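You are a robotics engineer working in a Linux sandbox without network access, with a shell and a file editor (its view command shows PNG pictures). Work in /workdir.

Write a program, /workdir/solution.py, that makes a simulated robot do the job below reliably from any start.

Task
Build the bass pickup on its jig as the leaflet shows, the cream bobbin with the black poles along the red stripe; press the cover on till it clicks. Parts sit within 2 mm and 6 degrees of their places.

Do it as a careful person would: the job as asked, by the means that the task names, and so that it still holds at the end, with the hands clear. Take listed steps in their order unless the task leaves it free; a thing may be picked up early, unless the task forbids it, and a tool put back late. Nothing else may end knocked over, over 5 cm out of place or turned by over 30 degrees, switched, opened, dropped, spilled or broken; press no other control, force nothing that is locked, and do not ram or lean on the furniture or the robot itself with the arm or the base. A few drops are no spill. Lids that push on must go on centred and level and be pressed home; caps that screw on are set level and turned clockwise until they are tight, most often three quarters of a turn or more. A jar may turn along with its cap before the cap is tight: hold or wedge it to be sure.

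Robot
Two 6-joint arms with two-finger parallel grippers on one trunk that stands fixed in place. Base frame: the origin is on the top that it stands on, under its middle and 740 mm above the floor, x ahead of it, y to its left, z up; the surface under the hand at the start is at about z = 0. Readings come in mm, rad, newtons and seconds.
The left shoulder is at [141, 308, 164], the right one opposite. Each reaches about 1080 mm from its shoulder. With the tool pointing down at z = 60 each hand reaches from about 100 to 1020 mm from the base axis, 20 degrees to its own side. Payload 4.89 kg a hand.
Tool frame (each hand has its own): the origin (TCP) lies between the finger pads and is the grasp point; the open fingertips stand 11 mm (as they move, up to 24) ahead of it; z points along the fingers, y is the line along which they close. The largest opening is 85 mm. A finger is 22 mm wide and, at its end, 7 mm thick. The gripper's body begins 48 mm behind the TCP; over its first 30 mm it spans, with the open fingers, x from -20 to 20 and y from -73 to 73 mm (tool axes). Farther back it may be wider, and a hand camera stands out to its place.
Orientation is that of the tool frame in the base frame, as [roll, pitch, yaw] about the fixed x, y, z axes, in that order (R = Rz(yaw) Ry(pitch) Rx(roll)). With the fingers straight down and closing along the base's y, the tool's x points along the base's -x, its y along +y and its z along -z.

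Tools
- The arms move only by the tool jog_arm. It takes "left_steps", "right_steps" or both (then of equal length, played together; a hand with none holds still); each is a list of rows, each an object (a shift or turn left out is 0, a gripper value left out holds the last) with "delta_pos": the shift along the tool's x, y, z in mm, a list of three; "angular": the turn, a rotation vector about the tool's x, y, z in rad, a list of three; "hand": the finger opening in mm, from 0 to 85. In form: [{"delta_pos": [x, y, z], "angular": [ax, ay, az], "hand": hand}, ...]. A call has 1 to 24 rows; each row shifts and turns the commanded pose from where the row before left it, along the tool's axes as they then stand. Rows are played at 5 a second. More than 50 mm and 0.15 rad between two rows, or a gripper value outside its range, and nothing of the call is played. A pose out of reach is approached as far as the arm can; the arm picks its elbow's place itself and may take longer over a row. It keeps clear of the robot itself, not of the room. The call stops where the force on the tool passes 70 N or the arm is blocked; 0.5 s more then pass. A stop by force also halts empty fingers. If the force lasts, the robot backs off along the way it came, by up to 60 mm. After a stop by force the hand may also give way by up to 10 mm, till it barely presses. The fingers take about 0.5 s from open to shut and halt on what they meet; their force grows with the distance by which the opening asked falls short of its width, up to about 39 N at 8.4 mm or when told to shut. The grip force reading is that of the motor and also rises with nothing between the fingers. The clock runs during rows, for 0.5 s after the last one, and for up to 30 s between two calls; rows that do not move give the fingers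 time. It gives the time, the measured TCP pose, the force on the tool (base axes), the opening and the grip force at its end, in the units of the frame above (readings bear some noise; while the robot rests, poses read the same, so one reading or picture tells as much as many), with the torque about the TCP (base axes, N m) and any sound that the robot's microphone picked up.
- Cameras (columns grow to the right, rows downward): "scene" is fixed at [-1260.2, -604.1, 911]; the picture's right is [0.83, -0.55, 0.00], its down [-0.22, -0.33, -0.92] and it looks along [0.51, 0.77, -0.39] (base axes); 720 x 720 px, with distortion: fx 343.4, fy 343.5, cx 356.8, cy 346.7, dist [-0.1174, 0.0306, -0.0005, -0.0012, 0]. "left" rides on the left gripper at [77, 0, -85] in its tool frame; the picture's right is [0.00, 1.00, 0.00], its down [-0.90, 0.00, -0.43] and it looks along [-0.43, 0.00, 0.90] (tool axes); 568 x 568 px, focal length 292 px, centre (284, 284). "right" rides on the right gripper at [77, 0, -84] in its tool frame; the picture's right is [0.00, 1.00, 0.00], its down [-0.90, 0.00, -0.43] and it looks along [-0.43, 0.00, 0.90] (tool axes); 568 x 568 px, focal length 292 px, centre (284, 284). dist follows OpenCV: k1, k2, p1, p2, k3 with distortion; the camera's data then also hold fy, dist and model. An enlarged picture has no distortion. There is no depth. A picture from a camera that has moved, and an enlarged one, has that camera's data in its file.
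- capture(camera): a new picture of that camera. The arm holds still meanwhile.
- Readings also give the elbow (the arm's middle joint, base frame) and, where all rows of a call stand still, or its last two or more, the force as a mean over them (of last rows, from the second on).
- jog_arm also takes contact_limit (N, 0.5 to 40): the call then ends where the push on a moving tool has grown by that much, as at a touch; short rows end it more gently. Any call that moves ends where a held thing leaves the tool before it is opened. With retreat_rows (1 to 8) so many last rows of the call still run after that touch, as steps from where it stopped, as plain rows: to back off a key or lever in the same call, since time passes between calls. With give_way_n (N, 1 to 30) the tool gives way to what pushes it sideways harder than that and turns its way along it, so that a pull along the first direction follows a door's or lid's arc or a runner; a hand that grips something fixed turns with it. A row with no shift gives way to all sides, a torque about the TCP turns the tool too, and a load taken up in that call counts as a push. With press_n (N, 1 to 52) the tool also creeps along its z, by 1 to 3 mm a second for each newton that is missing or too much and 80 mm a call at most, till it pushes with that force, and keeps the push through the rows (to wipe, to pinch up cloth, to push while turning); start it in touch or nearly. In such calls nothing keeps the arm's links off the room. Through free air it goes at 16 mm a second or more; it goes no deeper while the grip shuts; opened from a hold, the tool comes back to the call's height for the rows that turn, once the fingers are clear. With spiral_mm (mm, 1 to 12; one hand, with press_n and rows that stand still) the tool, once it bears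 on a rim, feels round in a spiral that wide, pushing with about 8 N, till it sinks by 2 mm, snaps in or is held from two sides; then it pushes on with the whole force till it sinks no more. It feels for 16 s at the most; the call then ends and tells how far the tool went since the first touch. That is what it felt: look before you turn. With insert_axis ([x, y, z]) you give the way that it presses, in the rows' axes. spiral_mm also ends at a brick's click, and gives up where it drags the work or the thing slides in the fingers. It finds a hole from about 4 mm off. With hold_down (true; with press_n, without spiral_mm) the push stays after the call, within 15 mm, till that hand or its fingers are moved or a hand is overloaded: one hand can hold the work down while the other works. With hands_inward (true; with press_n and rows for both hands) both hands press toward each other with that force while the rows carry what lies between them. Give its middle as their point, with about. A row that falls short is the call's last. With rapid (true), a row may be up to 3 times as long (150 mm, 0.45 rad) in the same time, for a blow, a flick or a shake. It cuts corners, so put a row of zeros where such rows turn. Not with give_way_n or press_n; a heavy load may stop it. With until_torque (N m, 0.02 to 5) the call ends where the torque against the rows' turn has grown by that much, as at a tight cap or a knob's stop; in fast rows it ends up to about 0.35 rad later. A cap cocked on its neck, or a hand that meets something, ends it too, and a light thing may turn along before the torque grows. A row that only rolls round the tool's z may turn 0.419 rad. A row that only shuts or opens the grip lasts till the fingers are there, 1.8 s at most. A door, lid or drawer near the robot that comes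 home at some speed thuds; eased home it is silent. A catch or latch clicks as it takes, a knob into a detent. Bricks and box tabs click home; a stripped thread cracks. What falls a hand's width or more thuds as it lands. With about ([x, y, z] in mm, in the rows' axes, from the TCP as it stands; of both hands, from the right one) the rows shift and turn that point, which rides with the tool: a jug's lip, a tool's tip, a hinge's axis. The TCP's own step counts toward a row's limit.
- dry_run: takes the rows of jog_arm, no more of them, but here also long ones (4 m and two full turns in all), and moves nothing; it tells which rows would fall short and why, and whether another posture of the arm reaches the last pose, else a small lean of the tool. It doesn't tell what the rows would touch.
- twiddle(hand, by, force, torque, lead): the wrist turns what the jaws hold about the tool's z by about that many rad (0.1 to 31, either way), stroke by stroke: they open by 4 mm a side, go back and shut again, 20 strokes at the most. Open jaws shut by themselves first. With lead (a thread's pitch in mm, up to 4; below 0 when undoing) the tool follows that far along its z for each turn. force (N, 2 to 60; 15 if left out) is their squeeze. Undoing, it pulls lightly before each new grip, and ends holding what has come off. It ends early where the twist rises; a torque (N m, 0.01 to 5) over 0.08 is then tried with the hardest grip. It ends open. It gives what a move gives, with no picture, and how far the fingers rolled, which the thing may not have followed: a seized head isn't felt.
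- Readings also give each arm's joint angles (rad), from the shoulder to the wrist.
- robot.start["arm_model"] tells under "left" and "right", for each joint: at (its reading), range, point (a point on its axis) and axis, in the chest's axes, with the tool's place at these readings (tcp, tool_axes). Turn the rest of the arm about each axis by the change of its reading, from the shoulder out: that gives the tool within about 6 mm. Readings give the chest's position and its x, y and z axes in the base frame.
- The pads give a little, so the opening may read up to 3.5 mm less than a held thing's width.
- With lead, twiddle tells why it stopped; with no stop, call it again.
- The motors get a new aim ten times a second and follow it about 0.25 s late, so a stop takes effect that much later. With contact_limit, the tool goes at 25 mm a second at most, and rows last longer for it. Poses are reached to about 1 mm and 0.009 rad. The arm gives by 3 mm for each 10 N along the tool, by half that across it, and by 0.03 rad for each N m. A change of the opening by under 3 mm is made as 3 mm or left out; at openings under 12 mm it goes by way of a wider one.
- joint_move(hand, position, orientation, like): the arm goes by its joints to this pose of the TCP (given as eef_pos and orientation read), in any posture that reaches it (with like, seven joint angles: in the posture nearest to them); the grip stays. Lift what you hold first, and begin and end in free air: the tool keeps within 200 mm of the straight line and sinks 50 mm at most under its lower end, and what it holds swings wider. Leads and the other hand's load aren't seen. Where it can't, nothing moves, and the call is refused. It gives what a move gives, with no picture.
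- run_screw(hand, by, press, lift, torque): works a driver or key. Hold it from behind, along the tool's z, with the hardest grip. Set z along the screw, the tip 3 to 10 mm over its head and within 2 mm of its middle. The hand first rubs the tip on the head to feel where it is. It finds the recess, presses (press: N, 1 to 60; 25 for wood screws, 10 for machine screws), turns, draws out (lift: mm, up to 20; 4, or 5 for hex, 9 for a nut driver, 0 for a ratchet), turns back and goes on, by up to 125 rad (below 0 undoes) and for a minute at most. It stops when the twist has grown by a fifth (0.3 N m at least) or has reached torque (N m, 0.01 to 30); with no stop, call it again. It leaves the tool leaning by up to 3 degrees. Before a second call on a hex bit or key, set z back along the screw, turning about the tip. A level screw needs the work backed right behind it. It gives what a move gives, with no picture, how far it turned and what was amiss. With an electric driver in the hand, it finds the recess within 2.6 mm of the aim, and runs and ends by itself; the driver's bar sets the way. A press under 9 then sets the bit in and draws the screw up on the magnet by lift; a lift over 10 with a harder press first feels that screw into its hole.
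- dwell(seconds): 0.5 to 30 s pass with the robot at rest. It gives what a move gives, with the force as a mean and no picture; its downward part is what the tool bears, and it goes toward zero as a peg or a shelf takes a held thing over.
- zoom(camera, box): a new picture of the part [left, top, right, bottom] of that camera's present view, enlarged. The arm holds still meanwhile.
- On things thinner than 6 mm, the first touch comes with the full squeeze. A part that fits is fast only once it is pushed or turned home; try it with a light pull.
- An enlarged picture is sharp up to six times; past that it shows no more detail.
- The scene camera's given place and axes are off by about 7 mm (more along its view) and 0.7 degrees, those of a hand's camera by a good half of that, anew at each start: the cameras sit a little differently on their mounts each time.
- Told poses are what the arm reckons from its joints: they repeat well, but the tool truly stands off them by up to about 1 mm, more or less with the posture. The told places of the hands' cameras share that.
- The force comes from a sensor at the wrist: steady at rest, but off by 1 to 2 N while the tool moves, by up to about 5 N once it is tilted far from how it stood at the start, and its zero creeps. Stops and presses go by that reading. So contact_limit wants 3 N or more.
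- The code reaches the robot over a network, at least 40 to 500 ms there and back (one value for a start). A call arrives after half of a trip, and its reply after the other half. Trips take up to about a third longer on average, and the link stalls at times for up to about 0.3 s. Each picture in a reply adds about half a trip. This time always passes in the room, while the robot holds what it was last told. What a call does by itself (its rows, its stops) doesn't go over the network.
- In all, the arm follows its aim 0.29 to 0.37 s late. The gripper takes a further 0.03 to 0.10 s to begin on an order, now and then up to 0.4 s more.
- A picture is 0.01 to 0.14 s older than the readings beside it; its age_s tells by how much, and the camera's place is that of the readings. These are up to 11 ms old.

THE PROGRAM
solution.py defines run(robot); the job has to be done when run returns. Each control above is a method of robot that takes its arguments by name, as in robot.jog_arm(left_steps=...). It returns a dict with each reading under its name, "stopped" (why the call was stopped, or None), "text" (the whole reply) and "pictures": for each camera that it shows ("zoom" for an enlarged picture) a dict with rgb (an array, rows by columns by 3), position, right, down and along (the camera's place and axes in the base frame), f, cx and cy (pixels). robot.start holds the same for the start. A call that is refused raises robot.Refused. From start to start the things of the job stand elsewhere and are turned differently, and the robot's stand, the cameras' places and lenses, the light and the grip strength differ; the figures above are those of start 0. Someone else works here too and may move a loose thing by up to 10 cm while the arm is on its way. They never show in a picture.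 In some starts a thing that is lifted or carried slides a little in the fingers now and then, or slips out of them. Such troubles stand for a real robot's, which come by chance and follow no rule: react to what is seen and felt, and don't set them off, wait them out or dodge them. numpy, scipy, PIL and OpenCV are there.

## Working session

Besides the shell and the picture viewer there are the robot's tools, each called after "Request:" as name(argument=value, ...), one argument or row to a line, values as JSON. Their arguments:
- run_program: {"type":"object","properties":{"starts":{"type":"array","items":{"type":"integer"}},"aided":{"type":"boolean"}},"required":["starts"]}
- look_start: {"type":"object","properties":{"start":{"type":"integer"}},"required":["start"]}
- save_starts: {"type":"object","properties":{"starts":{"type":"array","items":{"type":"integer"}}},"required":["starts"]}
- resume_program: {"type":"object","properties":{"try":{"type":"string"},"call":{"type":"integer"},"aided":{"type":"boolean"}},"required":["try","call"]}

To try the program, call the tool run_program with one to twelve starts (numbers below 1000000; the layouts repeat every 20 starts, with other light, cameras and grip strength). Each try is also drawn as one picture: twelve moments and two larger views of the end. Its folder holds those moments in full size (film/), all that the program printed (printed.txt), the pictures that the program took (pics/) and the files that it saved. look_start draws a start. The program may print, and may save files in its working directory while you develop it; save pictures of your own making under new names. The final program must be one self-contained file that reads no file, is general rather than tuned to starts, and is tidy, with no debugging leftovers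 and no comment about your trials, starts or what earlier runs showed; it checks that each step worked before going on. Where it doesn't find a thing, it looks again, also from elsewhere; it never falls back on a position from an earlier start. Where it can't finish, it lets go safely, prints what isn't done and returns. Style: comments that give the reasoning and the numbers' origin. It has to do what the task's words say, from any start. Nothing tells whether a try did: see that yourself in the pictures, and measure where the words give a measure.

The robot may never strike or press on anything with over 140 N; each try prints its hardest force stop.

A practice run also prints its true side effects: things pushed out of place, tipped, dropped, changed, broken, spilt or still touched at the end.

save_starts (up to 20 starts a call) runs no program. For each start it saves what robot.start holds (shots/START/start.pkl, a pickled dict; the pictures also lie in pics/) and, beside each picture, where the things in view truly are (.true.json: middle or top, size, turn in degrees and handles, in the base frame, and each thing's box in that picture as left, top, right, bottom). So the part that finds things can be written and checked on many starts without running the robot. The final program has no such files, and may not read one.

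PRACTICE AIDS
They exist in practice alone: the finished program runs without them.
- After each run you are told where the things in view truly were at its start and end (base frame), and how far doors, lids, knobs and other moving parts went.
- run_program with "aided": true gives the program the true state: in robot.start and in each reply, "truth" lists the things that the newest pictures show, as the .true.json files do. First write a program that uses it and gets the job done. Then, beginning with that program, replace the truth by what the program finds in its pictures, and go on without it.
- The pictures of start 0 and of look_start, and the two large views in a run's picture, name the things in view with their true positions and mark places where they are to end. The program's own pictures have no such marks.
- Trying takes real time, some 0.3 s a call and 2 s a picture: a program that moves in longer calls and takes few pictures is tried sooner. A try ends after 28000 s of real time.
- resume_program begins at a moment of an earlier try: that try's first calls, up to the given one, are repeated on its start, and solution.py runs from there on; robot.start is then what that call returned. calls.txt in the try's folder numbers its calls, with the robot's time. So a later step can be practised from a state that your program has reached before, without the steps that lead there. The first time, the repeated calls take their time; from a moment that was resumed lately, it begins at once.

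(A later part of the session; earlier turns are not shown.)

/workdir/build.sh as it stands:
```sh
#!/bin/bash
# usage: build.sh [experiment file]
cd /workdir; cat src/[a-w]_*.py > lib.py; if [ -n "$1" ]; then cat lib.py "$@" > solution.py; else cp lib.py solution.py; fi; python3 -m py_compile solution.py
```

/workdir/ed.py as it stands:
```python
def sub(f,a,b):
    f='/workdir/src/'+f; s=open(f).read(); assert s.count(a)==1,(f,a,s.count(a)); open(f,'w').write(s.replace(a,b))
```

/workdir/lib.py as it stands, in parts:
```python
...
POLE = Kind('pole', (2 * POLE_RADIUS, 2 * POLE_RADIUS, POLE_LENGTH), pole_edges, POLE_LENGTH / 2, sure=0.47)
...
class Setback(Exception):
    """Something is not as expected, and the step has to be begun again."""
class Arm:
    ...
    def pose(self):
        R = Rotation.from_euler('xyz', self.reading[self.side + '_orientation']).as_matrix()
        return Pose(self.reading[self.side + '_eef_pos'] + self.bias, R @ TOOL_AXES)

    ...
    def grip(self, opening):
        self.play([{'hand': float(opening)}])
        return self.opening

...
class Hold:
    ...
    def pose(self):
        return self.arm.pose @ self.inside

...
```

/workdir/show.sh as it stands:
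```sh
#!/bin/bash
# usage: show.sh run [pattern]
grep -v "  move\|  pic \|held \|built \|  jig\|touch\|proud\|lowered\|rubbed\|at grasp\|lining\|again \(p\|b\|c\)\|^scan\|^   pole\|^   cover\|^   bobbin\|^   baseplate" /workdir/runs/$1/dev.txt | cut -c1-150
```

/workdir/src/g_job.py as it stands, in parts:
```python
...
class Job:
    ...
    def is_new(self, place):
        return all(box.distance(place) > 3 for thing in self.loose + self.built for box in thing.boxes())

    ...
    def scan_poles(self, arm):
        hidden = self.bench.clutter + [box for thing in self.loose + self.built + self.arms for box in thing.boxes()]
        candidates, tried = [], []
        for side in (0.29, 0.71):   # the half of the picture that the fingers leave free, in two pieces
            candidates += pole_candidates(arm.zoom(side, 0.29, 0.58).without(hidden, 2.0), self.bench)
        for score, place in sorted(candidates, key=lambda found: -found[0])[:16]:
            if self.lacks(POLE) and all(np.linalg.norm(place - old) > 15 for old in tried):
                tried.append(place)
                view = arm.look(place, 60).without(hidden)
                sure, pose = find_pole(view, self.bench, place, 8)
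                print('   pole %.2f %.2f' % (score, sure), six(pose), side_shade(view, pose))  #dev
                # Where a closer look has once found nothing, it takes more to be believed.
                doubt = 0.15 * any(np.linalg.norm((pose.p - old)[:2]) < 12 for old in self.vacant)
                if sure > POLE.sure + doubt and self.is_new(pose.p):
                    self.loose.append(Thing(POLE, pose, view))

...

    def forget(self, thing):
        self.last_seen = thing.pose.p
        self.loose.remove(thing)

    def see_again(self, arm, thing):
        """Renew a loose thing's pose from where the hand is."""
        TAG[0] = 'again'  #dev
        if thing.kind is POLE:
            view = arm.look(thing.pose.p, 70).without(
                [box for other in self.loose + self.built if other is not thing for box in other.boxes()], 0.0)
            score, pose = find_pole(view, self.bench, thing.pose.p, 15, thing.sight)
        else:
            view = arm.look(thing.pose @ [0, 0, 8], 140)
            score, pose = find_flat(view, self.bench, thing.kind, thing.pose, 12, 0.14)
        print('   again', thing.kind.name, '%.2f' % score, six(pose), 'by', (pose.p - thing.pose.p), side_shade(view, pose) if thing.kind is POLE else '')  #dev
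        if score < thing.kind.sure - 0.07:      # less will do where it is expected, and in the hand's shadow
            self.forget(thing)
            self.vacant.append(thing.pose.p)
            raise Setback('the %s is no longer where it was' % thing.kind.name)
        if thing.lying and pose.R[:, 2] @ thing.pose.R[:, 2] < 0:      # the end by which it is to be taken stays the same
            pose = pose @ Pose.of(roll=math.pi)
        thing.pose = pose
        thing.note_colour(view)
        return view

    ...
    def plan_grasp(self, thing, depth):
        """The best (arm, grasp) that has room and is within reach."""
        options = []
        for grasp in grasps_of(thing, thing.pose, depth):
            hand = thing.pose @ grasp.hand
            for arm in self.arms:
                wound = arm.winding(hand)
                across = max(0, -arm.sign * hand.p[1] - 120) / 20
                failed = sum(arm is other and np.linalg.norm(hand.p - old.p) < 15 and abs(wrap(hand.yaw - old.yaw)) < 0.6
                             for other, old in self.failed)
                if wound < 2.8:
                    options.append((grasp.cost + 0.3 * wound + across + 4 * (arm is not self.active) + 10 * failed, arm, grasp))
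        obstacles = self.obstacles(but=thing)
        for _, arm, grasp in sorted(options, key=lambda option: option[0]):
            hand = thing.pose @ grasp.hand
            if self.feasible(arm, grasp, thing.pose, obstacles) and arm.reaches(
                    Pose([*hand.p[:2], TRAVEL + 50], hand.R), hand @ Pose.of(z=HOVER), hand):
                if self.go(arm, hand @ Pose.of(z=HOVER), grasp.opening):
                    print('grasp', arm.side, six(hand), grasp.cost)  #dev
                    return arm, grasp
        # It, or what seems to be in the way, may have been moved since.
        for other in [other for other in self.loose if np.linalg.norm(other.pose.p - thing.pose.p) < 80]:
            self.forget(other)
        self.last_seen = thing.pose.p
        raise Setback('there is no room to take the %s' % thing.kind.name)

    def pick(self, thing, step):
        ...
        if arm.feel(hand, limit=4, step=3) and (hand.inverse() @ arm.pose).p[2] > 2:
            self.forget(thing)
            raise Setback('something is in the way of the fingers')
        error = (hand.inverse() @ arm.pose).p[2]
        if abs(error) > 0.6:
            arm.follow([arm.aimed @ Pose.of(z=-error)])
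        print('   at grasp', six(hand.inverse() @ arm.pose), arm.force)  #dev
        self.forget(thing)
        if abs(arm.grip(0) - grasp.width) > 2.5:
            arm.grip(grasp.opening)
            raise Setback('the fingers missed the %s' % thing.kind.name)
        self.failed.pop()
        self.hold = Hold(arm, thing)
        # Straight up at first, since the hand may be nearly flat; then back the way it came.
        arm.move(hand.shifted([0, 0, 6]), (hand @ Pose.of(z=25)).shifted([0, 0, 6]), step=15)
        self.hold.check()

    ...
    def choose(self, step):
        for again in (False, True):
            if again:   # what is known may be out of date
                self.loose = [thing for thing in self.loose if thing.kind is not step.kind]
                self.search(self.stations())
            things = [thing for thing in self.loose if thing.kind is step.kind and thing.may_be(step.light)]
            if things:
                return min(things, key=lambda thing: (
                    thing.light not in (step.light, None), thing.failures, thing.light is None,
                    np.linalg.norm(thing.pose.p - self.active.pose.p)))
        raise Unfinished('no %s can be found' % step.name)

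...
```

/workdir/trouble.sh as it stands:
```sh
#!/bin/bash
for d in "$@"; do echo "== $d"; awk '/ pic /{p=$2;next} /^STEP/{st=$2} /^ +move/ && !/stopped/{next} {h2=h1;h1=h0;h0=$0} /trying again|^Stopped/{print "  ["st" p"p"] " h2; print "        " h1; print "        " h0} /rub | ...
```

```bash
cd /workdir && python3 - <<'E'
from ed import sub
sub('g_job.py', """    def forget(self, thing):
        self.last_seen = thing.pose.p
        self.loose.remove(thing)
""", """    def forget(self, thing):
        self.last_seen = thing.pose.p
        self.loose.remove(thing)

    def doubt(self, thing, trouble):
        \"\"\"Give up on a thing that has been moved, or was only a shadow or an edge.\"\"\"
        self.forget(thing)
        self.vacant.append(thing.pose.p)
        raise Setback(trouble)
""")
sub('g_job.py', """            self.forget(thing)
            self.vacant.append(thing.pose.p)
            raise Setback('the %s is no longer where it was' % thing.kind.name)
""", """            self.doubt(thing, 'the %s is no longer where it was' % thing.kind.name)
""")
sub('g_job.py', """        for other in [other for other in self.loose if np.linalg.norm(other.pose.p - thing.pose.p) < 80]:
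            self.forget(other)
        self.last_seen = thing.pose.p
        raise Setback('there is no room to take the %s' % thing.kind.name)
""", """        self.loose = [other for other in self.loose if other is thing or np.linalg.norm(other.pose.p - thing.pose.p) > 80]
        self.doubt(thing, 'there is no room to take the %s' % thing.kind.name)
""")
sub('g_job.py', """            self.forget(thing)
            raise Setback('something is in the way of the fingers')
""", """            self.doubt(thing, 'something is in the way of the fingers')
""")
sub('g_job.py', """        self.forget(thing)
        if abs(arm.grip(0) - grasp.width) > 2.5:
            arm.grip(grasp.opening)
            raise Setback('the fingers missed the %s' % thing.kind.name)
        self.failed.pop()
""", """        if abs(arm.grip(0) - grasp.width) > 2.5:
            arm.grip(grasp.opening)
            self.doubt(thing, 'the fingers missed the %s' % thing.kind.name)
        self.forget(thing)
        self.failed.pop()
""")
sub('g_job.py', """                doubt = 0.15 * any(np.linalg.norm((pose.p - old)[:2]) < 12 for old in self.vacant)
                if sure > POLE.sure + doubt and self.is_new(pose.p):
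""", """                doubted = any(np.linalg.norm((pose.p - old)[:2]) < 12 for old in self.vacant)
                if sure > POLE.sure + 0.15 * doubted and self.is_new(pose.p):
""")
sub('g_job.py', """                self.loose = [thing for thing in self.loose if thing.kind is not step.kind]
""", """                self.loose, self.vacant = [thing for thing in self.loose if thing.kind is not step.kind], []
""")
E
./build.sh x_dev.py
```

```text
(no output)
```

Request:
run_program(
  starts=[60,61,62,63,64,65,66,67,68,69,70,71],
  aided=true,
)

```text
start 60: the program ran to its end; ended at 724 s after 515 calls; force stops 0; side effects: none; picture: runs/024_start60/film.png
truly, at the start (base frame, mm): brass baseplate middle [310.0, 225.0, 22.0], turned -90.0 degrees; cream wound bobbin middle [290.0, 70.0, 16.0], turned -93.0 degrees; black pole piece middle [246.0, 329.0, 9.0], turned -68.0 degrees; black pole piece middle [290.0, 317.0, 9.0], turned 93.0 degrees; black wound bobbin middle [340.0, 70.0, 16.0], turned -87.0 degrees; silver pole piece middle [286.0, -228.0, 9.0], turned -149.0 degrees; silver pole piece middle [326.0, -207.0, 9.0], turned -51.0 degrees; pickup cover middle [317.0, -132.0, 14.0], turned -21.0 degrees; leaflet middle [493.0, 65.0, 133.0], turned -91.0 degrees; drum key middle [729.0, 399.0, 66.0], turned -70.0 degrees; pickup jig middle [205.0, 70.0, 23.0], turned -90.0 degrees; blue parts board middle [235.0, 70.0, 9.0], turned -90.0 degrees; glockenspiel middle [790.0, 700.0, 80.0], turned -90.0 degrees; drum tension gauge middle [760.0, 260.0, 112.0], turned -90.0 degrees
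truly, at the end (base frame, mm): brass baseplate middle [206.0, 70.0, 34.0], turned -90.0 degrees; cream wound bobbin middle [194.0, 70.0, 39.0], turned -90.0 degrees; black pole piece middle [194.0, 80.0, 41.0], turned 19.0 degrees; black pole piece middle [194.0, 61.0, 41.0], turned -157.0 degrees; black pole piece middle [194.0, 99.0, 41.0], turned 54.0 degrees; black pole piece middle [194.0, 42.0, 41.0], turned 28.0 degrees; black wound bobbin middle [217.0, 71.0, 39.0], turned -90.0 degrees; silver pole piece middle [218.0, 80.0, 41.0], turned -156.0 degrees; silver pole piece middle [218.0, 42.0, 41.0], turned -79.0 degrees; silver pole piece middle [218.0, 99.0, 41.0], turned 125.0 degrees; silver pole piece middle [218.0, 61.0, 41.0], turned 15.0 degrees; pickup cover middle [206.0, 70.0, 43.0], turned -90.0 degrees; drum key middle [729.0, 399.0, 66.0], turned -70.0 degrees
The pickup is built.

start 61: the program ran to its end; ended at 635 s after 481 calls; force stops 0; side effects: none; picture: runs/024_start61/film.png
truly, at the start (base frame, mm): brass baseplate middle [360.0, 175.0, 22.0], turned -90.0 degrees; cream wound bobbin middle [340.0, 20.0, 16.0], turned -93.0 degrees; black pole piece middle [171.0, 4.0, 18.0], turned 10.0 degrees; black wound bobbin middle [417.0, -18.0, 16.0], turned 69.0 degrees; silver pole piece middle [85.0, -156.0, 9.0], turned -56.0 degrees; silver pole piece middle [101.0, 118.0, 9.0], turned -69.0 degrees; pickup cover middle [344.0, -125.0, 14.0], turned -74.0 degrees; leaflet middle [563.0, 9.0, 133.0], turned -91.0 degrees; drum tension gauge middle [810.0, 210.0, 112.0], turned -90.0 degrees; blue parts board middle [285.0, 20.0, 9.0], turned -90.0 degrees; pickup jig middle [255.0, 20.0, 23.0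], turned -90.0 degrees; drum key middle [779.0, 349.0, 66.0], turned -70.0 degrees; glockenspiel middle [840.0, 650.0, 80.0], turned -90.0 degrees
truly, at the end (base frame, mm): brass baseplate middle [255.0, 20.0, 34.0], turned -90.0 degrees; cream wound bobbin middle [244.0, 20.0, 39.0], turned -90.0 degrees; black pole piece middle [243.0, 48.0, 41.0], turned 33.0 degrees; black pole piece middle [243.0, 10.0, 41.0], turned -57.0 degrees; black pole piece middle [243.0, 29.0, 41.0], turned -111.0 degrees; black pole piece middle [243.0, -9.0, 41.0], turned 102.0 degrees; black wound bobbin middle [267.0, 20.0, 39.0], turned -90.0 degrees; silver pole piece middle [267.0, 29.0, 41.0], turned -11.0 degrees; silver pole piece middle [267.0, -9.0, 41.0], turned 79.0 degrees; silver pole piece middle [267.0, 48.0, 41.0], turned -25.0 degrees; silver pole piece middle [267.0, 10.0, 41.0], turned 19.0 degrees; pickup cover middle [255.0, 20.0, 43.0], turned -90.0 degrees
The pickup is built.

start 62: the program ran to its end; ended at 664 s after 469 calls; force stops 0; side effects: none; picture: runs/024_start62/film.png
truly, at the start (base frame, mm): brass baseplate middle [360.0, 175.0, 22.0], turned -90.0 degrees; cream wound bobbin middle [340.0, 20.0, 16.0], turned -93.0 degrees; black pole piece middle [306.0, 141.0, 18.0], turned 69.0 degrees; black wound bobbin middle [390.0, 20.0, 16.0], turned -87.0 degrees; pickup cover middle [347.0, -174.0, 14.0], turned -18.0 degrees; leaflet middle [550.0, 24.0, 133.0], turned -90.0 degrees; board wiper middle [800.0, -50.0, 75.0], turned -10.0 degrees; drum key middle [779.0, 349.0, 66.0], turned -70.0 degrees; drum tension gauge middle [810.0, 210.0, 112.0], turned -90.0 degrees
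truly, at the end (base frame, mm): brass baseplate middle [255.0, 20.0, 34.0], turned -90.0 degrees; cream wound bobbin middle [243.0, 20.0, 39.0], turned -90.0 degrees; black pole piece middle [243.0, 30.0, 41.0], turned -80.0 degrees; black pole piece middle [242.0, -8.0, 41.0], turned 9.0 degrees; black pole piece middle [242.0, 11.0, 41.0], turned -43.0 degrees; black pole piece middle [243.0, 49.0, 41.0], turned 165.0 degrees; black wound bobbin middle [266.0, 20.0, 39.0], turned -90.0 degrees; silver pole piece middle [266.0, -8.0, 41.0], turned -9.0 degrees; silver pole piece middle [266.0, 49.0, 41.0], turned -100.0 degrees; silver pole piece middle [266.0, 30.0, 41.0], turned 79.0 degrees; silver pole piece middle [266.0, 11.0, 41.0], turned 133.0 degrees; pickup cover middle [255.0, 20.0, 43.0], turned -90.0 degrees
this pole has the other colour; trying again
The pickup is built.

start 63: the program ran to its end; ended at 961 s after 667 calls; force stops 0; side effects: none; picture: runs/024_start63/film.png
truly, at the start (base frame, mm): brass baseplate middle [310.0, 225.0, 22.0], turned -90.0 degrees; cream wound bobbin middle [346.0, -27.0, 16.0], turned 21.0 degrees; black wound bobbin middle [373.0, 89.0, 16.0], turned -92.0 degrees; pickup cover middle [287.0, -139.0, 14.0], turned 174.0 degrees; leaflet middle [508.0, 79.0, 133.0], turned -89.0 degrees; drum key middle [729.0, 399.0, 66.0], turned -70.0 degrees; blue parts board middle [235.0, 70.0, 9.0], turned -90.0 degrees; pickup jig middle [205.0, 70.0, 23.0], turned -90.0 degrees; glockenspiel middle [790.0, 700.0, 80.0], turned -90.0 degrees; drum tension gauge middle [760.0, 260.0, 112.0], turned -90.0 degrees
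truly, at the end (base frame, mm): brass baseplate middle [206.0, 69.0, 34.0], turned -90.0 degrees; cream wound bobbin middle [194.0, 69.0, 39.0], turned -90.0 degrees; black pole piece middle [194.0, 41.0, 41.0], turned -92.0 degrees; black pole piece middle [194.0, 98.0, 41.0], turned 80.0 degrees; black pole piece middle [194.0, 79.0, 41.0], turned -11.0 degrees; black pole piece middle [194.0, 60.0, 41.0], turned 100.0 degrees; black wound bobbin middle [217.0, 69.0, 39.0], turned -90.0 degrees; silver pole piece middle [218.0, 60.0, 41.0], turned 57.0 degrees; silver pole piece middle [218.0, 79.0, 41.0], turned 56.0 degrees; silver pole piece middle [217.0, 98.0, 41.0], turned 57.0 degrees; silver pole piece middle [217.0, 41.0, 41.0], turned -147.0 degrees; pickup cover middle [206.0, 69.0, 43.0], turned 91.0 degrees; drum key middle [729.0, 399.0, 66.0], turned -70.0 degrees
stopped in row 3 (right hand): the held thing left the tool; the commanded pose is now the measured one; trying again
there is no room to take the pole; trying again
there is no room to take the pole; trying again
The pickup is built.

start 64: the program ran to its end; ended at 769 s after 586 calls; force stops 0; side effects: none; picture: runs/024_start64/film.png
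truly, at the start (base frame, mm): brass baseplate middle [310.0, 125.0, 22.0], turned -90.0 degrees; cream wound bobbin middle [290.0, -30.0, 16.0], turned -93.0 degrees; black pole piece middle [148.0, 225.0, 9.0], turned 79.0 degrees; black pole piece middle [281.0, 227.0, 9.0], turned 131.0 degrees; black pole piece middle [111.0, 39.0, 18.0], turned 67.0 degrees; black pole piece middle [214.0, 217.0, 9.0], turned -17.0 degrees; black wound bobbin middle [328.0, -156.0, 16.0], turned 10.0 degrees; silver pole piece middle [223.0, -207.0, 18.0], turned -47.0 degrees; silver pole piece middle [95.0, -203.0, 18.0], turned -132.0 degrees; silver pole piece middle [260.0, -141.0, 18.0], turned 81.0 degrees; pickup cover middle [341.0, -220.0, 14.0], turned 6.0 degrees; drum key middle [729.0, 299.0, 66.0], turned -70.0 degrees; drum tension gauge middle [760.0, 160.0, 112.0], turned -90.0 degrees; leaflet middle [510.0, -23.0, 133.0], turned -88.0 degrees; board wiper middle [750.0, -100.0, 75.0], turned -10.0 degrees; glockenspiel middle [790.0, 600.0, 80.0], turned -90.0 degrees
truly, at the end (base frame, mm): brass baseplate middle [205.0, -30.0, 34.0], turned -90.0 degrees; cream wound bobbin middle [193.0, -30.0, 39.0], turned -90.0 degrees; black pole piece middle [193.0, -40.0, 41.0], turned 33.0 degrees; black pole piece middle [193.0, -59.0, 41.0], turned 55.0 degrees; black pole piece middle [193.0, -2.0, 41.0], turned 67.0 degrees; black pole piece middle [193.0, -21.0, 41.0], turned -57.0 degrees; black wound bobbin middle [216.0, -30.0, 39.0], turned -90.0 degrees; silver pole piece middle [216.0, -21.0, 41.0], turned -179.0 degrees; silver pole piece middle [216.0, -59.0, 41.0], turned 19.0 degrees; silver pole piece middle [216.0, -40.0, 41.0], turned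 -82.0 degrees; silver pole piece middle [216.0, -2.0, 41.0], turned 145.0 degrees; pickup cover middle [205.0, -30.0, 43.0], turned 90.0 degrees
the pole is no longer where it was; trying again
The pickup is built.

start 65: the program ran to its end; ended at 645 s after 440 calls; force stops 0; side effects: none; picture: runs/024_start65/film.png
truly, at the start (base frame, mm): brass baseplate middle [410.0, 225.0, 22.0], turned -90.0 degrees; cream wound bobbin middle [398.0, 85.0, 16.0], turned 92.0 degrees; black pole piece middle [341.0, 208.0, 18.0], turned 136.0 degrees; black wound bobbin middle [460.0, 31.0, 16.0], turned 112.0 degrees; silver pole piece middle [278.0, -147.0, 18.0], turned 58.0 degrees; silver pole piece middle [334.0, -158.0, 18.0], turned -18.0 degrees; pickup cover middle [444.0, -90.0, 14.0], turned -176.0 degrees; leaflet middle [614.0, -28.0, 133.0], turned -91.0 degrees; blue parts board middle [335.0, 70.0, 9.0], turned -90.0 degrees; pickup jig middle [305.0, 70.0, 23.0], turned -90.0 degrees; drum key middle [829.0, 399.0, 66.0], turned -70.0 degrees
truly, at the end (base frame, mm): brass baseplate middle [305.0, 70.0, 34.0], turned -90.0 degrees; cream wound bobbin middle [294.0, 70.0, 39.0], turned -90.0 degrees; black pole piece middle [294.0, 79.0, 41.0], turned -80.0 degrees; black pole piece middle [294.0, 41.0, 41.0], turned 71.0 degrees; black pole piece middle [294.0, 98.0, 41.0], turned 99.0 degrees; black pole piece middle [294.0, 60.0, 41.0], turned 79.0 degrees; black wound bobbin middle [317.0, 70.0, 39.0], turned -90.0 degrees; silver pole piece middle [317.0, 98.0, 41.0], turned 17.0 degrees; silver pole piece middle [317.0, 42.0, 41.0], turned 11.0 degrees; silver pole piece middle [317.0, 80.0, 41.0],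 turned -169.0 degrees; silver pole piece middle [317.0, 60.0, 41.0], turned -58.0 degrees; pickup cover middle [305.0, 70.0, 43.0], turned 91.0 degrees
this pole has the other colour; trying again
The pickup is built.

start 66: the program ran to its end; ended at 621 s after 440 calls; force stops 0; side effects: none; picture: runs/024_start66/film.png
truly, at the start (base frame, mm): brass baseplate middle [410.0, 125.0, 22.0], turned -90.0 degrees; cream wound bobbin middle [390.0, -30.0, 16.0], turned -93.0 degrees; black pole piece middle [338.0, 80.0, 18.0], turned 40.0 degrees; black wound bobbin middle [467.0, -79.0, 16.0], turned 71.0 degrees; silver pole piece middle [443.0, -295.0, 9.0], turned -53.0 degrees; pickup cover middle [441.0, -177.0, 14.0], turned 24.0 degrees; leaflet middle [610.0, -36.0, 133.0], turned -89.0 degrees; drum tension gauge middle [860.0, 160.0, 112.0], turned -90.0 degrees; drum key middle [829.0, 299.0, 66.0], turned -70.0 degrees; blue parts board middle [335.0, -30.0, 9.0], turned -90.0 degrees; pickup jig middle [305.0, -30.0, 23.0], turned -90.0 degrees
truly, at the end (base frame, mm): brass baseplate middle [305.0, -31.0, 34.0], turned -90.0 degrees; cream wound bobbin middle [293.0, -31.0, 39.0], turned -90.0 degrees; black pole piece middle [293.0, -21.0, 41.0], turned -58.0 degrees; black pole piece middle [293.0, -2.0, 41.0], turned 80.0 degrees; black pole piece middle [293.0, -40.0, 41.0], turned 30.0 degrees; black pole piece middle [293.0, -59.0, 41.0], turned -33.0 degrees; black wound bobbin middle [316.0, -31.0, 39.0], turned -90.0 degrees; silver pole piece middle [316.0, -2.0, 41.0], turned -79.0 degrees; silver pole piece middle [317.0, -21.0, 41.0], turned 40.0 degrees; silver pole piece middle [316.0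, -59.0, 41.0], turned 84.0 degrees; silver pole piece middle [317.0, -40.0, 41.0], turned 36.0 degrees; pickup cover middle [305.0, -31.0, 43.0], turned -90.0 degrees
this pole has the other colour; trying again
The pickup is built.

start 67: the program ran to its end; ended at 851 s after 476 calls; force stops 0; side effects: none; picture: runs/024_start67/film.png
truly, at the start (base frame, mm): brass baseplate middle [410.0, 175.0, 22.0], turned -90.0 degrees; cream wound bobbin middle [458.0, -10.0, 16.0], turned 58.0 degrees; black pole piece middle [375.0, 298.0, 9.0], turned -162.0 degrees; black wound bobbin middle [440.0, -108.0, 16.0], turned -87.0 degrees; silver pole piece middle [369.0, 90.0, 18.0], turned -52.0 degrees; pickup cover middle [374.0, -154.0, 14.0], turned -112.0 degrees; leaflet middle [603.0, 48.0, 133.0], turned -90.0 degrees; board wiper middle [850.0, -50.0, 75.0], turned -10.0 degrees; drum key middle [829.0, 349.0, 66.0], turned -70.0 degrees; drum tension gauge middle [860.0, 210.0, 112.0], turned -90.0 degrees
truly, at the end (base frame, mm): brass baseplate middle [305.0, 19.0, 34.0], turned -90.0 degrees; cream wound bobbin middle [293.0, 19.0, 39.0], turned -90.0 degrees; black pole piece middle [293.0, 28.0, 41.0], turned 8.0 degrees; black pole piece middle [293.0, -10.0, 41.0], turned -79.0 degrees; black pole piece middle [293.0, 10.0, 41.0], turned -146.0 degrees; black pole piece middle [293.0, 47.0, 41.0], turned 105.0 degrees; black wound bobbin middle [317.0, 19.0, 39.0], turned -90.0 degrees; silver pole piece middle [316.0, -10.0, 41.0], turned -32.0 degrees; silver pole piece middle [316.0, 48.0, 41.0], turned -10.0 degrees; silver pole piece middle [316.0, 9.0, 41.0], turned 36.0 degrees; silver pole piece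 middle [317.0, 29.0, 41.0], turned 82.0 degrees; pickup cover middle [305.0, 19.0, 43.0], turned -90.0 degrees
The pickup is built.

start 68: the program ran to its end; ended at 613 s after 448 calls; force stops 0; side effects: none; picture: runs/024_start68/film.png
truly, at the start (base frame, mm): brass baseplate middle [410.0, 225.0, 22.0], turned -90.0 degrees; cream wound bobbin middle [390.0, 70.0, 16.0], turned -93.0 degrees; black pole piece middle [329.0, 256.0, 18.0], turned 176.0 degrees; black pole piece middle [366.0, 141.0, 18.0], turned 117.0 degrees; black wound bobbin middle [440.0, 70.0, 16.0], turned -87.0 degrees; silver pole piece middle [335.0, 214.0, 18.0], turned 75.0 degrees; pickup cover middle [447.0, -102.0, 14.0], turned 78.0 degrees; leaflet middle [601.0, 12.0, 133.0], turned -89.0 degrees; drum key middle [829.0, 399.0, 66.0], turned -70.0 degrees; blue parts board middle [335.0, 70.0, 9.0], turned -90.0 degrees; pickup jig middle [305.0, 70.0, 23.0], turned -90.0 degrees; drum tension gauge middle [860.0, 260.0, 112.0], turned -90.0 degrees
truly, at the end (base frame, mm): brass baseplate middle [306.0, 69.0, 34.0], turned -90.0 degrees; cream wound bobbin middle [294.0, 69.0, 39.0], turned -90.0 degrees; black pole piece middle [294.0, 60.0, 41.0], turned -44.0 degrees; black pole piece middle [294.0, 41.0, 41.0], turned 108.0 degrees; black pole piece middle [294.0, 79.0, 41.0], turned -36.0 degrees; black pole piece middle [294.0, 97.0, 41.0], turned 52.0 degrees; black wound bobbin middle [317.0, 69.0, 39.0], turned -90.0 degrees; silver pole piece middle [317.0, 98.0, 41.0], turned 57.0 degrees; silver pole piece middle [317.0, 59.0, 41.0], turned -168.0 degrees; silver pole piece middle [317.0, 79.0, 41.0], turned -169.0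 degrees; silver pole piece middle [317.0, 41.0, 41.0], turned 11.0 degrees; pickup cover middle [306.0, 69.0, 43.0], turned 90.0 degrees
the pole is no longer where it was; trying again
The pickup is built.

start 69: the program ran to its end; ended at 626 s after 418 calls; force stops 0; side effects: none; picture: runs/024_start69/film.png
truly, at the start (base frame, mm): brass baseplate middle [410.0, 225.0, 22.0], turned -90.0 degrees; cream wound bobbin middle [390.0, 70.0, 16.0], turned -93.0 degrees; black pole piece middle [365.0, 197.0, 18.0], turned 160.0 degrees; black pole piece middle [407.0, 326.0, 9.0], turned 19.0 degrees; black wound bobbin middle [446.0, 22.0, 16.0], turned -100.0 degrees; silver pole piece middle [330.0, 269.0, 18.0], turned 174.0 degrees; silver pole piece middle [323.0, -24.0, 18.0], turned -177.0 degrees; pickup cover middle [440.0, -138.0, 14.0], turned 8.0 degrees; leaflet middle [609.0, 61.0, 133.0], turned -91.0 degrees; pickup jig middle [305.0, 70.0, 23.0], turned -90.0 degrees; blue parts board middle [335.0, 70.0, 9.0], turned -90.0 degrees; drum key middle [829.0, 399.0, 66.0], turned -70.0 degrees
truly, at the end (base frame, mm): brass baseplate middle [306.0, 70.0, 34.0], turned -90.0 degrees; cream wound bobbin middle [294.0, 70.0, 39.0], turned -90.0 degrees; black pole piece middle [294.0, 79.0, 41.0], turned 78.0 degrees; black pole piece middle [294.0, 41.0, 41.0], turned 95.0 degrees; black pole piece middle [294.0, 98.0, 41.0], turned 34.0 degrees; black pole piece middle [294.0, 60.0, 41.0], turned -76.0 degrees; black wound bobbin middle [317.0, 70.0, 39.0], turned -90.0 degrees; silver pole piece middle [317.0, 99.0, 41.0], turned -160.0 degrees; silver pole piece middle [317.0, 79.0, 41.0], turned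 80.0 degrees; silver pole piece middle [317.0, 42.0, 41.0], turned 59.0 degrees; silver pole piece middle [317.0, 61.0, 41.0], turned 163.0 degrees; pickup cover middle [306.0, 70.0, 43.0], turned -90.0 degrees
this pole has the other colour; trying again
The pickup is built.

start 70: the program ran to its end; ended at 959 s after 703 calls; force stops 0; side effects: none; picture: runs/024_start70/film.png
truly, at the start (base frame, mm): brass baseplate middle [360.0, 225.0, 22.0], turned -90.0 degrees; cream wound bobbin middle [340.0, 70.0, 16.0], turned -93.0 degrees; black pole piece middle [300.0, 273.0, 18.0], turned 51.0 degrees; black pole piece middle [187.0, 292.0, 18.0], turned 81.0 degrees; black pole piece middle [285.0, -37.0, 18.0], turned -61.0 degrees; black wound bobbin middle [390.0, 70.0, 16.0], turned -87.0 degrees; silver pole piece middle [191.0, -194.0, 9.0], turned -160.0 degrees; silver pole piece middle [315.0, -27.0, 18.0], turned -107.0 degrees; silver pole piece middle [229.0, -29.0, 18.0], turned -65.0 degrees; pickup cover middle [329.0, -115.0, 14.0], turned -136.0 degrees; leaflet middle [564.0, 97.0, 133.0], turned -88.0 degrees; pickup jig middle [255.0, 70.0, 23.0], turned -90.0 degrees; blue parts board middle [285.0, 70.0, 9.0], turned -90.0 degrees
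truly, at the end (base frame, mm): brass baseplate middle [255.0, 70.0, 34.0], turned -90.0 degrees; cream wound bobbin middle [244.0, 70.0, 39.0], turned -90.0 degrees; black pole piece middle [243.0, 80.0, 41.0], turned 150.0 degrees; black pole piece middle [244.0, 61.0, 41.0], turned -37.0 degrees; black pole piece middle [244.0, 42.0, 41.0], turned 12.0 degrees; black pole piece middle [244.0, 99.0, 41.0], turned -101.0 degrees; black wound bobbin middle [267.0, 70.0, 39.0], turned -90.0 degrees; silver pole piece middle [267.0, 80.0, 41.0], turned 152.0 degrees; silver pole piece middle [267.0, 99.0, 41.0], turned -126.0 degrees; silver pole piece middle [267.0, 42.0, 41.0], turned 56.0 degrees; silver pole piece middle [267.0, 61.0, 41.0], turned -106.0 degrees; pickup cover middle [255.0, 70.0, 43.0], turned -90.0 degrees
the pole is not as it looked from afar; trying again
The pickup is built.

start 71: the program ran to its end; ended at 656 s after 472 calls; force stops 0; side effects: none; picture: runs/024_start71/film.png
truly, at the start (base frame, mm): brass baseplate middle [310.0, 175.0, 22.0], turned -90.0 degrees; cream wound bobbin middle [371.0, 126.0, 16.0], turned -98.0 degrees; black wound bobbin middle [340.0, 20.0, 16.0], turned -87.0 degrees; pickup cover middle [334.0, -114.0, 14.0], turned -170.0 degrees; leaflet middle [505.0, 20.0, 133.0], turned -90.0 degrees; drum key middle [729.0, 349.0, 66.0], turned -70.0 degrees; board wiper middle [750.0, -50.0, 75.0], turned -10.0 degrees; drum tension gauge middle [760.0, 210.0, 112.0], turned -90.0 degrees; glockenspiel middle [790.0, 650.0, 80.0], turned -90.0 degrees
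truly, at the end (base frame, mm): brass baseplate middle [205.0, 19.0, 34.0], turned -90.0 degrees; cream wound bobbin middle [194.0, 19.0, 39.0], turned -90.0 degrees; black pole piece middle [194.0, 28.0, 41.0], turned -13.0 degrees; black pole piece middle [194.0, 9.0, 41.0], turned -142.0 degrees; black pole piece middle [194.0, 48.0, 41.0], turned -112.0 degrees; black pole piece middle [193.0, -10.0, 41.0], turned 17.0 degrees; black wound bobbin middle [217.0, 19.0, 39.0], turned -90.0 degrees; silver pole piece middle [217.0, 48.0, 41.0], turned -25.0 degrees; silver pole piece middle [217.0, 9.0, 41.0], turned 78.0 degrees; silver pole piece middle [217.0, 29.0, 41.0], turned 31.0 degrees; silver pole piece middle [217.0, -9.0, 41.0], turned 123.0 degrees; pickup cover middle [205.0, 19.0, 43.0], turned 90.0 degrees
The pickup is built.
```

```bash
cd /workdir; ./trouble.sh $(ls runs | grep ^024) | grep -v "other colour" | cut -c1-140; ./show.sh 024_start63 | grep -v "press\|calib\|stop \["; grep "^   pole 0... 0.\(4[7-9]\|[5-9]\)" runs/024_start63/dev.txt
```

```text
== 024_start60
== 024_start61
== 024_start62
  [6 p75] grasp right [306.96 140.18  43.77  45.    -0.01  -0.  ] 0.0
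           again pole 0.83 [307.   140.31  17.5    0.    -0.01   0.01] by [ 0.04  0.13 -0.  ] 0.26607999205589294
== 024_start63
  [4 p66]    at grasp [ 0.34  0.09  0.11 -0.11 -0.3  -0.24] [ 0.2 -0.3 -0.5]
              move [0. 0. 0.] [0. 0. 0.] stopped in row 3 (right hand): the held thing left the tool; the commanded pose is now the measured
        stopped in row 3 (right hand): the held thing left the tool; the commanded pose is now the measured one; trying again
  [8 p105]    proud -0.2 [0.9912280701754386, 0.9545454545454546] False
        STEP 8 black pole 595.0
        there is no room to take the pole; trying again
  [8 p108] scan right [230.   148.45 190.     0.    25.21   0.  ] ['pole']
           pole 0.62 0.82 [ 73.07 147.96   4.75  -1.83  89.99  -0.02] 0.1732056885957718
        there is no room to take the pole; trying again
== 024_start64
  [7 p84] grasp left [ 110.61   38.68   43.77 -135.     -0.     -0.  ] 0.0
           again pole 0.21 [ 98.87  51.05  13.75  78.73  90.   -11.31] by [-11.73  12.37  -3.75] 0.9147643446922302
        the pole is no longer where it was; trying again
== 024_start65
  [6 p69] grasp left [340.45 208.54  43.77 -22.5    0.    -0.  ] 0.0
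           again pole 0.85 [340.81 208.52  17.5   -0.    -0.01  -0.  ] by [ 0.36 -0.02 -0.  ] 0.3196021020412445
== 024_start66
  [6 p71] grasp right [337.87  80.61  43.77  45.    -0.01  -0.  ] 0.0
           again pole 0.87 [337.74  80.8   17.5   -0.    -0.     0.01] by [-0.13  0.19 -0.  ] 0.32933712005615234
== 024_start67
== 024_start68
  [10 p97]    again pole 0.84 [330.25 256.29  17.5   -0.    -0.02   0.  ] by [-0.19  0.06 -0.  ] 0.3215281665325165
           again pole 0.26 [317.1  255.02  13.75 106.76  90.    16.67] by [-13.15  -1.27  -3.75] 0.8517770171165466
        the pole is no longer where it was; trying again
== 024_start69
  [4 p53] grasp left [366.09 198.09  43.77 -22.5   -0.01   0.  ] 0.0
           again pole 0.82 [365.36 197.63  17.5   -0.    -0.02  -0.01] by [-0.73 -0.46 -0.  ] 0.31812262535095215
== 024_start70
  [10 p108]    again pole 0.85 [187.05 291.18  17.5    0.     0.01   0.01] by [-0.1   0.56 -0.  ] None
           again pole 0.89 [187.27 291.21  17.5   -0.     0.02   0.  ] by [ 0.21  0.03 -0.  ] 0.6552026271820068
        the pole is not as it looked from afar; trying again
== 024_start71
STEP 0 baseplate 115.5
grasp right [308.97 224.51  40.43  89.88   0.02   0.  ] 0.0
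STEP 1 cream bobbin 164.1
grasp right [344.41 -27.52  39.55  20.83   0.    -0.01] 0.0
STEP 2 black bobbin 207.6
grasp right [371.36  88.39  42.81  87.41  -0.05   0.06] 0.0
STEP 3 silver pole 252.8
grasp right [113.84 113.21  44.87  45.    14.9    0.01] 12.6
aside [263.72 159.6   17.5   45.     0.     0.  ] [264.06 159.94  44.87  45.    15.12   0.  ]
grasp right [263.72 159.6   43.77  67.5    0.     0.  ] 0.0
STEP 4 silver pole 316.9
grasp right [ 99.78  15.99  44.87 180.   -14.91   0.01] 12.6
STEP 4 silver pole 335.1
grasp right [229.21 -89.28  34.97  -0.07   0.     0.  ] 15.0
grasp right [234.41 -89.36  36.97   0.19 -14.9   -0.  ] 21.65
aside [293.27 -20.48  13.75  67.5  -90.     0.  ] [295.2  -15.83  37.14  67.5  -14.85   0.  ]
grasp right [301.43  -0.8   30.54  67.5   65.     0.  ] 0
grasp right [300.32  -1.8   30.55  67.85  65.    -0.  ] 0
aside [293.42  39.52  17.5   67.5    0.     0.  ] [286.99  23.98  38.97  67.5  -25.22  -0.  ]
grasp right [293.42  39.52  43.77  45.     0.     0.  ] 0.0
STEP 5 silver pole 446.4
grasp right [106.79  15.85  44.87 180.   -14.91   0.  ] 12.6
aside [263.27 -20.4   17.5  180.     0.     0.  ] [263.97 -20.4   44.57 180.   -14.62   0.  ]
grasp right [263.27 -20.4   43.77  45.     0.     0.  ] 0.0
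STEP 6 silver pole 515.9
grasp right [179.16 -31.55  43.77  45.     0.     0.  ] 0.0
STEP 7 black pole 555.5
grasp right [218.08 -39.18  43.77  45.     0.01  -0.01] 0.0
STEP 8 black pole 595.0
there is no room to take the pole; trying again
STEP 8 black pole 595.0
there is no room to take the pole; trying again
STEP 8 black pole 613.7
grasp left [ 73.46 148.82  28.3   -2.07  25.21  -0.  ] 24.35
aside [293.57  99.52  13.75 -67.5   90.     0.  ] [293.84  98.87  37.79 -67.5   24.86   0.  ]
grasp left [301.72  79.84  30.54 -67.5   65.     0.  ] 0
aside [293.5   69.52  17.5  -67.5    0.     0.  ] [287.06  85.06  38.66 -67.5  -24.91  -0.  ]
grasp left [293.5   69.52  43.77 -45.     0.     0.  ] 0.0
STEP 9 black pole 712.4
grasp left [230.41 310.94  28.29  89.7  -25.21   0.  ] 24.35
aside [293.72 159.52  13.75  67.5  -90.     0.  ] [293.38 158.69  37.28  67.5  -24.83  -0.  ]
grasp left [301.87 179.2   30.54  67.5   65.     0.  ] 0
grasp left [301.06 177.68  30.54  67.45  65.    -0.  ] 0
aside [263.72 159.6   17.5   67.5    0.     0.  ] [257.44 144.43  38.97  67.5  -24.92   0.  ]
grasp left [263.72 159.6   43.77 -22.5    0.     0.  ] 0.0
STEP 10 black pole 816.9
grasp left [130.68 309.31  34.73  90.01 -34.38  -0.01] 16.0
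aside [293.72 159.52  17.5   90.     0.     0.  ] [293.72 150.04  43.97  90.   -34.49   0.  ]
grasp left [293.72 159.52  43.77 -22.5    0.     0.  ] 0.0
STEP 11 cover 897.2
grasp left [ 285.21 -139.49   32.71   -6.25    0.04    0.06] 0.0
The pickup is built.
   pole 0.83 0.94 [130.68 318.35   8.5    0.    -0.01   0.  ] 0.4590693414211273
   pole 0.74 0.86 [99.2  15.99 17.5   0.    0.02 -0.01] 0.8011258840560913
   pole 0.67 0.65 [113.43 112.81  17.5   -0.     0.01   0.01] 1.1373393535614014
   pole 0.56 0.80 [218.08 -39.19  17.5   -0.    -0.    -0.01] 0.1638241857290268
   pole 0.49 0.76 [ 230.42  311.54    4.75  -90.27   89.99 -179.98] 0.15444862842559814
   pole 0.47 0.95 [130.68 318.33   8.5    0.    -0.01   0.01] 0.46140021085739136
   pole 0.61 0.68 [ 72.19 148.45   4.75  -2.43  89.99  -0.03] 0.12470211833715439
   pole 0.38 0.69 [229.21 -89.28  13.75  -0.02  90.     0.05] 0.9618322253227234
   pole 0.67 0.84 [179.16 -31.55  17.5    0.     0.     0.  ] None
   pole 0.74 0.84 [106.22  15.85  17.5    0.     0.02  -0.  ] 0.8801544308662415
   pole 0.62 0.82 [ 73.07 147.96   4.75  -1.83  89.99  -0.02] 0.1732056885957718
   pole 0.63 0.74 [ 72.86 148.84   4.75  -1.98  90.     0.09] 0.14429253339767456
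```

```bash
cd /workdir && grep -v " move\|held \|built \|  jig\|touch\|proud\|lowered\|rubbed\|lining\|press\|calib\|stop \[" runs/024_start70/dev.txt | grep -v "^   pole 0... 0.[0-3]" | awk '/ pic /{p=$2;next}{print p, $0}' | cut -c1-150 | head -120
```

```text
5 scan left [315.19  69.03 390.     0.     0.     0.  ] ['cover', 'baseplate', 'bobbin', 'pole']
7    cover 0.89 0.60 [ 329.76 -116.21    8.99   44.4     0.01    0.09]
8    baseplate 0.51 0.84 [360.14 223.73  16.99  90.1    0.05   0.03]
9    bobbin 0.84 0.70 [340.44  68.88   8.99  87.11   0.     0.01]
10    bobbin 0.75 0.97 [390.37  69.     8.98  93.    -0.     0.04]
10 scan left [315.19 219.03 260.     0.     0.     0.  ] ['pole']
13    pole 0.73 0.87 [300.08 271.71  17.5    0.    -0.01   0.  ] 0.4579935371875763
14    pole 0.64 0.85 [187.15 290.62  17.5   -0.    -0.     0.01] 0.49152928590774536
15    pole 0.63 0.83 [285.4  -38.34  17.5   -0.    -0.    -0.01] 0.16041617095470428
17    pole 0.44 0.73 [315.43 -28.41  17.5   -0.    -0.    -0.  ] 0.8156233429908752
18    pole 0.42 0.42 [282.71 -26.16  17.5   -0.     0.    -0.  ] 1.0329951047897339
20    pole 0.33 0.53 [131.07 138.25   4.75 -81.26  90.   -82.04] 0.679564893245697
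20 scan left [215.   180.   260.     0.    25.21   0.  ] ['pole']
23    pole 0.64 0.88 [ 87.85 106.27   8.5   -0.     0.01  -0.  ] 0.43754327297210693
32 scan right [315.38  69.39 390.     0.     0.     0.  ] ['pole']
32 scan right [315.38 -80.61 260.     0.     0.     0.  ] ['pole']
35    pole 0.69 0.85 [ 192.04 -195.01    8.5    -0.     -0.     -0.01] 0.9415455460548401
36    pole 0.65 0.80 [229.66 -30.09  17.5   -0.     0.01  -0.  ] None
36 STEP 0 baseplate 104.8
36 grasp left [360.15 223.75  40.41 -89.9   -0.05  -0.03] 0.0
37    again baseplate 0.96 [360.46 224.2   16.91  90.    -0.11  -0.01] by [ 0.33  0.47 -0.09] 
38    again baseplate 0.90 [360.42 224.37  17.    90.    -0.04  -0.01] by [-0.04  0.17  0.09] 
38    at grasp [-0.12  0.46 -0.15  0.18  0.14  0.08] [-0.6 -0.2  0.3]
41 STEP 1 cream bobbin 161.5
41 grasp left [340.44  68.88  39.53 -92.89  -0.    -0.01] 0.0
42    again bobbin 0.68 [340.31  68.97   8.99  87.06  -0.04  -0.  ] by [-0.13  0.09  0.  ] 
43    again bobbin 0.75 [340.38  68.81   8.97  87.04  -0.08  -0.  ] by [ 0.07 -0.16 -0.02] 
43    at grasp [-0.1  -0.1   0.25  0.05 -0.08 -0.21] [ 0.  -0.8  0.3]
46 STEP 2 black bobbin 201.4
46 grasp left [390.39  69.    42.82 -87.     0.    -0.04] 0.0
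47    again bobbin 0.95 [390.44  68.77   8.95  93.11  -0.05   0.  ] by [ 0.07 -0.23 -0.03] 
48    again bobbin 0.97 [390.4   68.8    8.93  93.1   -0.07  -0.  ] by [-0.04  0.03 -0.02] 
48    at grasp [ 0.09  0.28 -0.1   0.01  0.04 -0.21] [-0.1 -0.4  0.9]
51 STEP 3 silver pole 240.7
51 grasp left [315.43 -28.4   43.77 -67.5   -0.    -0.  ] 0.0
52    again pole 0.73 [315.2  -27.86  17.5   -0.     0.01  -0.01] by [-0.23  0.54  0.  ] 0.8813605308532715
53    again pole 0.80 [315.34 -28.15  17.5    0.     0.01  -0.01] by [ 0.14 -0.29 -0.  ] 0.8771968483924866
53    at grasp [-0.06  0.18 -0.3   0.26  0.   -0.01] [-0.5 -0.8  1.1]
58 STEP 4 silver pole 278.2
58 grasp left [ 192.04 -194.43   35.87  -90.    -14.91    0.  ] 12.6
59    again pole 0.79 [ 191.65 -195.16    8.5     0.     -0.      0.02] by [-0.39 -0.15  0.  ] 0.888888418674469
60    again pole 0.73 [ 191.98 -195.31    8.51    0.      0.01    0.03] by [ 0.33 -0.14  0.01] 0.9155687093734741
60    at grasp [ 0.27  0.39  0.33  0.12 -0.14  0.13] [ 0.1 -0.2  0.4]
60 aside [315.3 -20.9  17.5 -90.    0.    0. ] [315.3  -20.4   45.36 -90.   -15.04   0.  ]
60 grasp left [315.3  -20.9   43.77 -45.     0.     0.  ] 0.0
61    again pole 0.76 [315.97 -19.91  17.5    0.    -0.    -0.02] by [0.67 0.98 0.  ] 0.8743351101875305
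62    again pole 0.78 [315.97 -19.88  17.5    0.    -0.    -0.02] by [-0.    0.03  0.  ] 0.9002758860588074
62    at grasp [ 0.26  0.05 -0.2   0.22  0.13 -0.19] [-0.3 -0.7  0.9]
67 STEP 5 silver pole 344.5
67 grasp left [229.66 -30.09  43.77 -45.     0.    -0.01] 0.0
68    again pole 0.79 [229.39 -29.98  17.5   -0.     0.    -0.02] by [-0.27  0.11  0.  ] 0.9002710580825806
69    again pole 0.79 [229.51 -29.99  17.5    0.     0.    -0.01] by [ 0.12 -0.01  0.  ] 0.909037172794342
69    at grasp [ 0.43 -0.05  0.2  -0.07 -0.11  0.22] [-0.5 -0.9  0.1]
74 STEP 6 silver pole 383.6
74 grasp left [124.07 138.15  25.97   0.79   0.     0.  ] 16.75
75    again pole 0.58 [128.46 137.01   4.77   0.63  89.96  -0.  ] by [-2.61 -1.24  0.02] 0.6271961331367493
76    again pole 0.68 [128.44 137.07   4.77   0.98  89.96   0.01] by [-0.02  0.06  0.01] 0.7132068276405334
76    at grasp [-0.35 -0.27  0.08  0.21  0.15  0.02] [-0.1 -0.3  0. ]
76 aside [345.16  99.14  13.75 -67.5   90.     0.  ] [342.34 105.93  35.15 -67.5    0.15   0.  ]
76 grasp left [353.31  79.46  30.54 -67.5   65.     0.  ] 0
77    again pole 0.58 [344.69  99.84  13.76 112.61  89.97  -0.01] by [-0.46  0.7   0.01] 0.8999088406562805
78    again pole 0.61 [345.    99.95  13.76 112.65  89.98  -0.01] by [ 0.31  0.11 -0.  ] 0.9069120287895203
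78    at grasp [ 0.08 -0.46  0.24  0.26 -0.11 -0.07] [-0.4 -1.3  0.3]
78 aside [345.19  69.14  17.5  -67.5    0.     0.  ] [338.76  84.68  39.14 -67.5  -25.1    0.  ]
78 grasp left [345.19  69.14  43.77 -22.5    0.     0.  ] 0.0
79    again pole 0.74 [345.21  69.31  17.5   -0.    -0.    -0.01] by [0.02 0.16 0.  ] 0.8360212445259094
80    again pole 0.81 [345.08  69.46  17.5   -0.    -0.01  -0.  ] by [-0.12  0.16 -0.  ] 0.8501406908035278
80    at grasp [-0.31 -0.01  0.   -0.11 -0.04  0.32] [-0.1  0.   0.5]
85 STEP 7 black pole 478.1
85 grasp left [285.39 -38.34  43.77 -45.    -0.01  -0.01] 0.0
86    again pole 0.86 [285.37 -37.89  17.5   -0.    -0.    -0.01] by [-0.02  0.46 -0.  ] 0.317973256111145
87    again pole 0.88 [285.25 -37.99  17.5    0.    -0.01  -0.01] by [-0.12 -0.11 -0.  ] 0.2603888511657715
87    at grasp [ 0.05  0.28 -0.2   0.05 -0.1  -0.09] [0.  0.3 0.6]
92 STEP 8 black pole 518.0
92 grasp left [ 87.85 106.27  34.77 -67.5    0.    -0.01] 0.0
93    again pole 0.86 [ 87.9  106.8    8.5   -0.    -0.01   0.  ] by [ 0.05  0.53 -0.  ] 0.27232447266578674
94    again pole 0.86 [ 88.17 106.76   8.5   -0.    -0.01   0.  ] by [ 0.27 -0.04 -0.  ] 0.25580015778541565
94    at grasp [-0.18 -0.12 -0.1  -0.2  -0.11 -0.03] [-0.5  0.3  1.6]
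99 STEP 9 black pole 556.4
99 grasp left [300.08 271.71  43.77   0.    -0.01   0.  ] 0.0
100    again pole 0.83 [300.34 272.23  17.5   -0.    -0.02  -0.  ] by [ 0.26  0.53 -0.  ] 0.3047904372215271
101    again pole 0.85 [300.45 272.07  17.5   -0.    -0.01   0.02] by [ 0.1  -0.17 -0.  ] 0.25286102294921875
101    at grasp [-0.06  0.32  0.3  -0.09  0.01  0.13] [-0.2 -0.3  0.6]
106 STEP 10 black pole 599.7
106 grasp left [187.56 290.21  44.87 -45.    14.9    0.01] 12.6
107    again pole 0.85 [187.05 291.18  17.5    0.     0.01   0.01] by [-0.1   0.56 -0.  ] None
108    again pole 0.89 [187.27 291.21  17.5   -0.     0.02   0.  ] by [ 0.21  0.03 -0.  ] 0.6552026271820068
108 the pole is not as it looked from afar; trying again
108 STEP 10 black pole 607.7
108 scan left [330.45 272.07 190.     0.     0.     0.  ] ['pole']
117 scan left [300.45 302.07 190.    90.     0.     0.  ] ['pole']
127    pole 0.32 0.40 [ 152.27  284.63   13.75 -131.71   90.    138.13] 0.8103450536727905
128 scan left [300.45 242.07 190.   -90.     0.     0.  ] ['pole']
133 scan left [380.06 -16.94 190.   -34.38   0.     0.  ] ['pole']
141 scan left [240.06 -16.94 190.   -34.38   0.     0.  ] ['pole']
145 scan left [230.     0.   190.    -8.59  25.21   0.  ] ['pole']
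148 scan left [380.06 143.06 190.   -34.38   0.     0.  ] ['pole']
157 scan left [240.06 143.06 190.   -34.38   0.     0.  ] ['pole']
164    pole 0.33 0.43 [ 152.87  287.61   13.75 -180.     90.   -179.96] 0.8061419129371643
166 scan left [230.   160.   190.    -8.59  25.21   0.  ] ['pole']
170    pole 0.31 0.44 [ 153.23  287.66   13.75 -179.99   90.   -179.96] 0.7215864062309265
170 scan left [380.06 303.06 190.   -34.38   0.     0.  ] ['pole']
175 scan left [240.06 303.06 190.   -34.38   0.     0.  ] ['pole']
181 scan left [230.   320.   190.    -8.59  25.21   0.  ] ['pole']
185    pole 0.34 0.44 [153.81 290.76  13.75  -0.13  90.     0.05] 0.7931151390075684
186 scan left [315.3   69.17 390.     0.     0.     0.  ] ['pole']
186 scan left [315.3  219.17 260.     0.     0.     0.  ] ['pole']
195 scan left [215.   180.   260.     0.    25.21   0.  ] ['pole']
201 scan left [ 380.06 -143.06  190.     34.38    0.      0.  ] ['pole']
204    pole 0.40 0.40 [ 295.23   33.03   13.75  -85.33   90.   -175.5 ] None
205    pole 0.39 0.42 [ 294.9    73.72   13.75  -54.07   90.   -143.71] 0.2745368778705597
206    pole 0.38 0.40 [ 295.09   98.98   13.75  -56.31   90.   -146.51] None
207 scan left [ 240.06 -143.06  190.     34.38    0.      0.  ] ['pole']
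210    pole 0.30 0.40 [ 153.38 -152.71   13.75 -179.9    90.    179.96] 0.7295617461204529
210 scan left [ 230.   -160.    190.      8.59   25.21    0.  ] ['pole']
213    pole 0.31 0.45 [ 149.71 -149.73   13.75   90.22   90.      0.03] 0.7339997291564941
213 scan right [ 380.06 -303.06  190.     34.38    0.      0.  ] ['pole']
216    pole 0.37 0.44 [ 352.44 -540.88    4.75  179.85   90.    179.96] 0.5019187927246094
218 scan right [ 240.06 -303.06  190.     34.38    0.      0.  ] ['pole']
221    pole 0.36 0.41 [ 233.46 -540.9     4.75 -179.94   90.   -179.76] 0.9064002633094788
```

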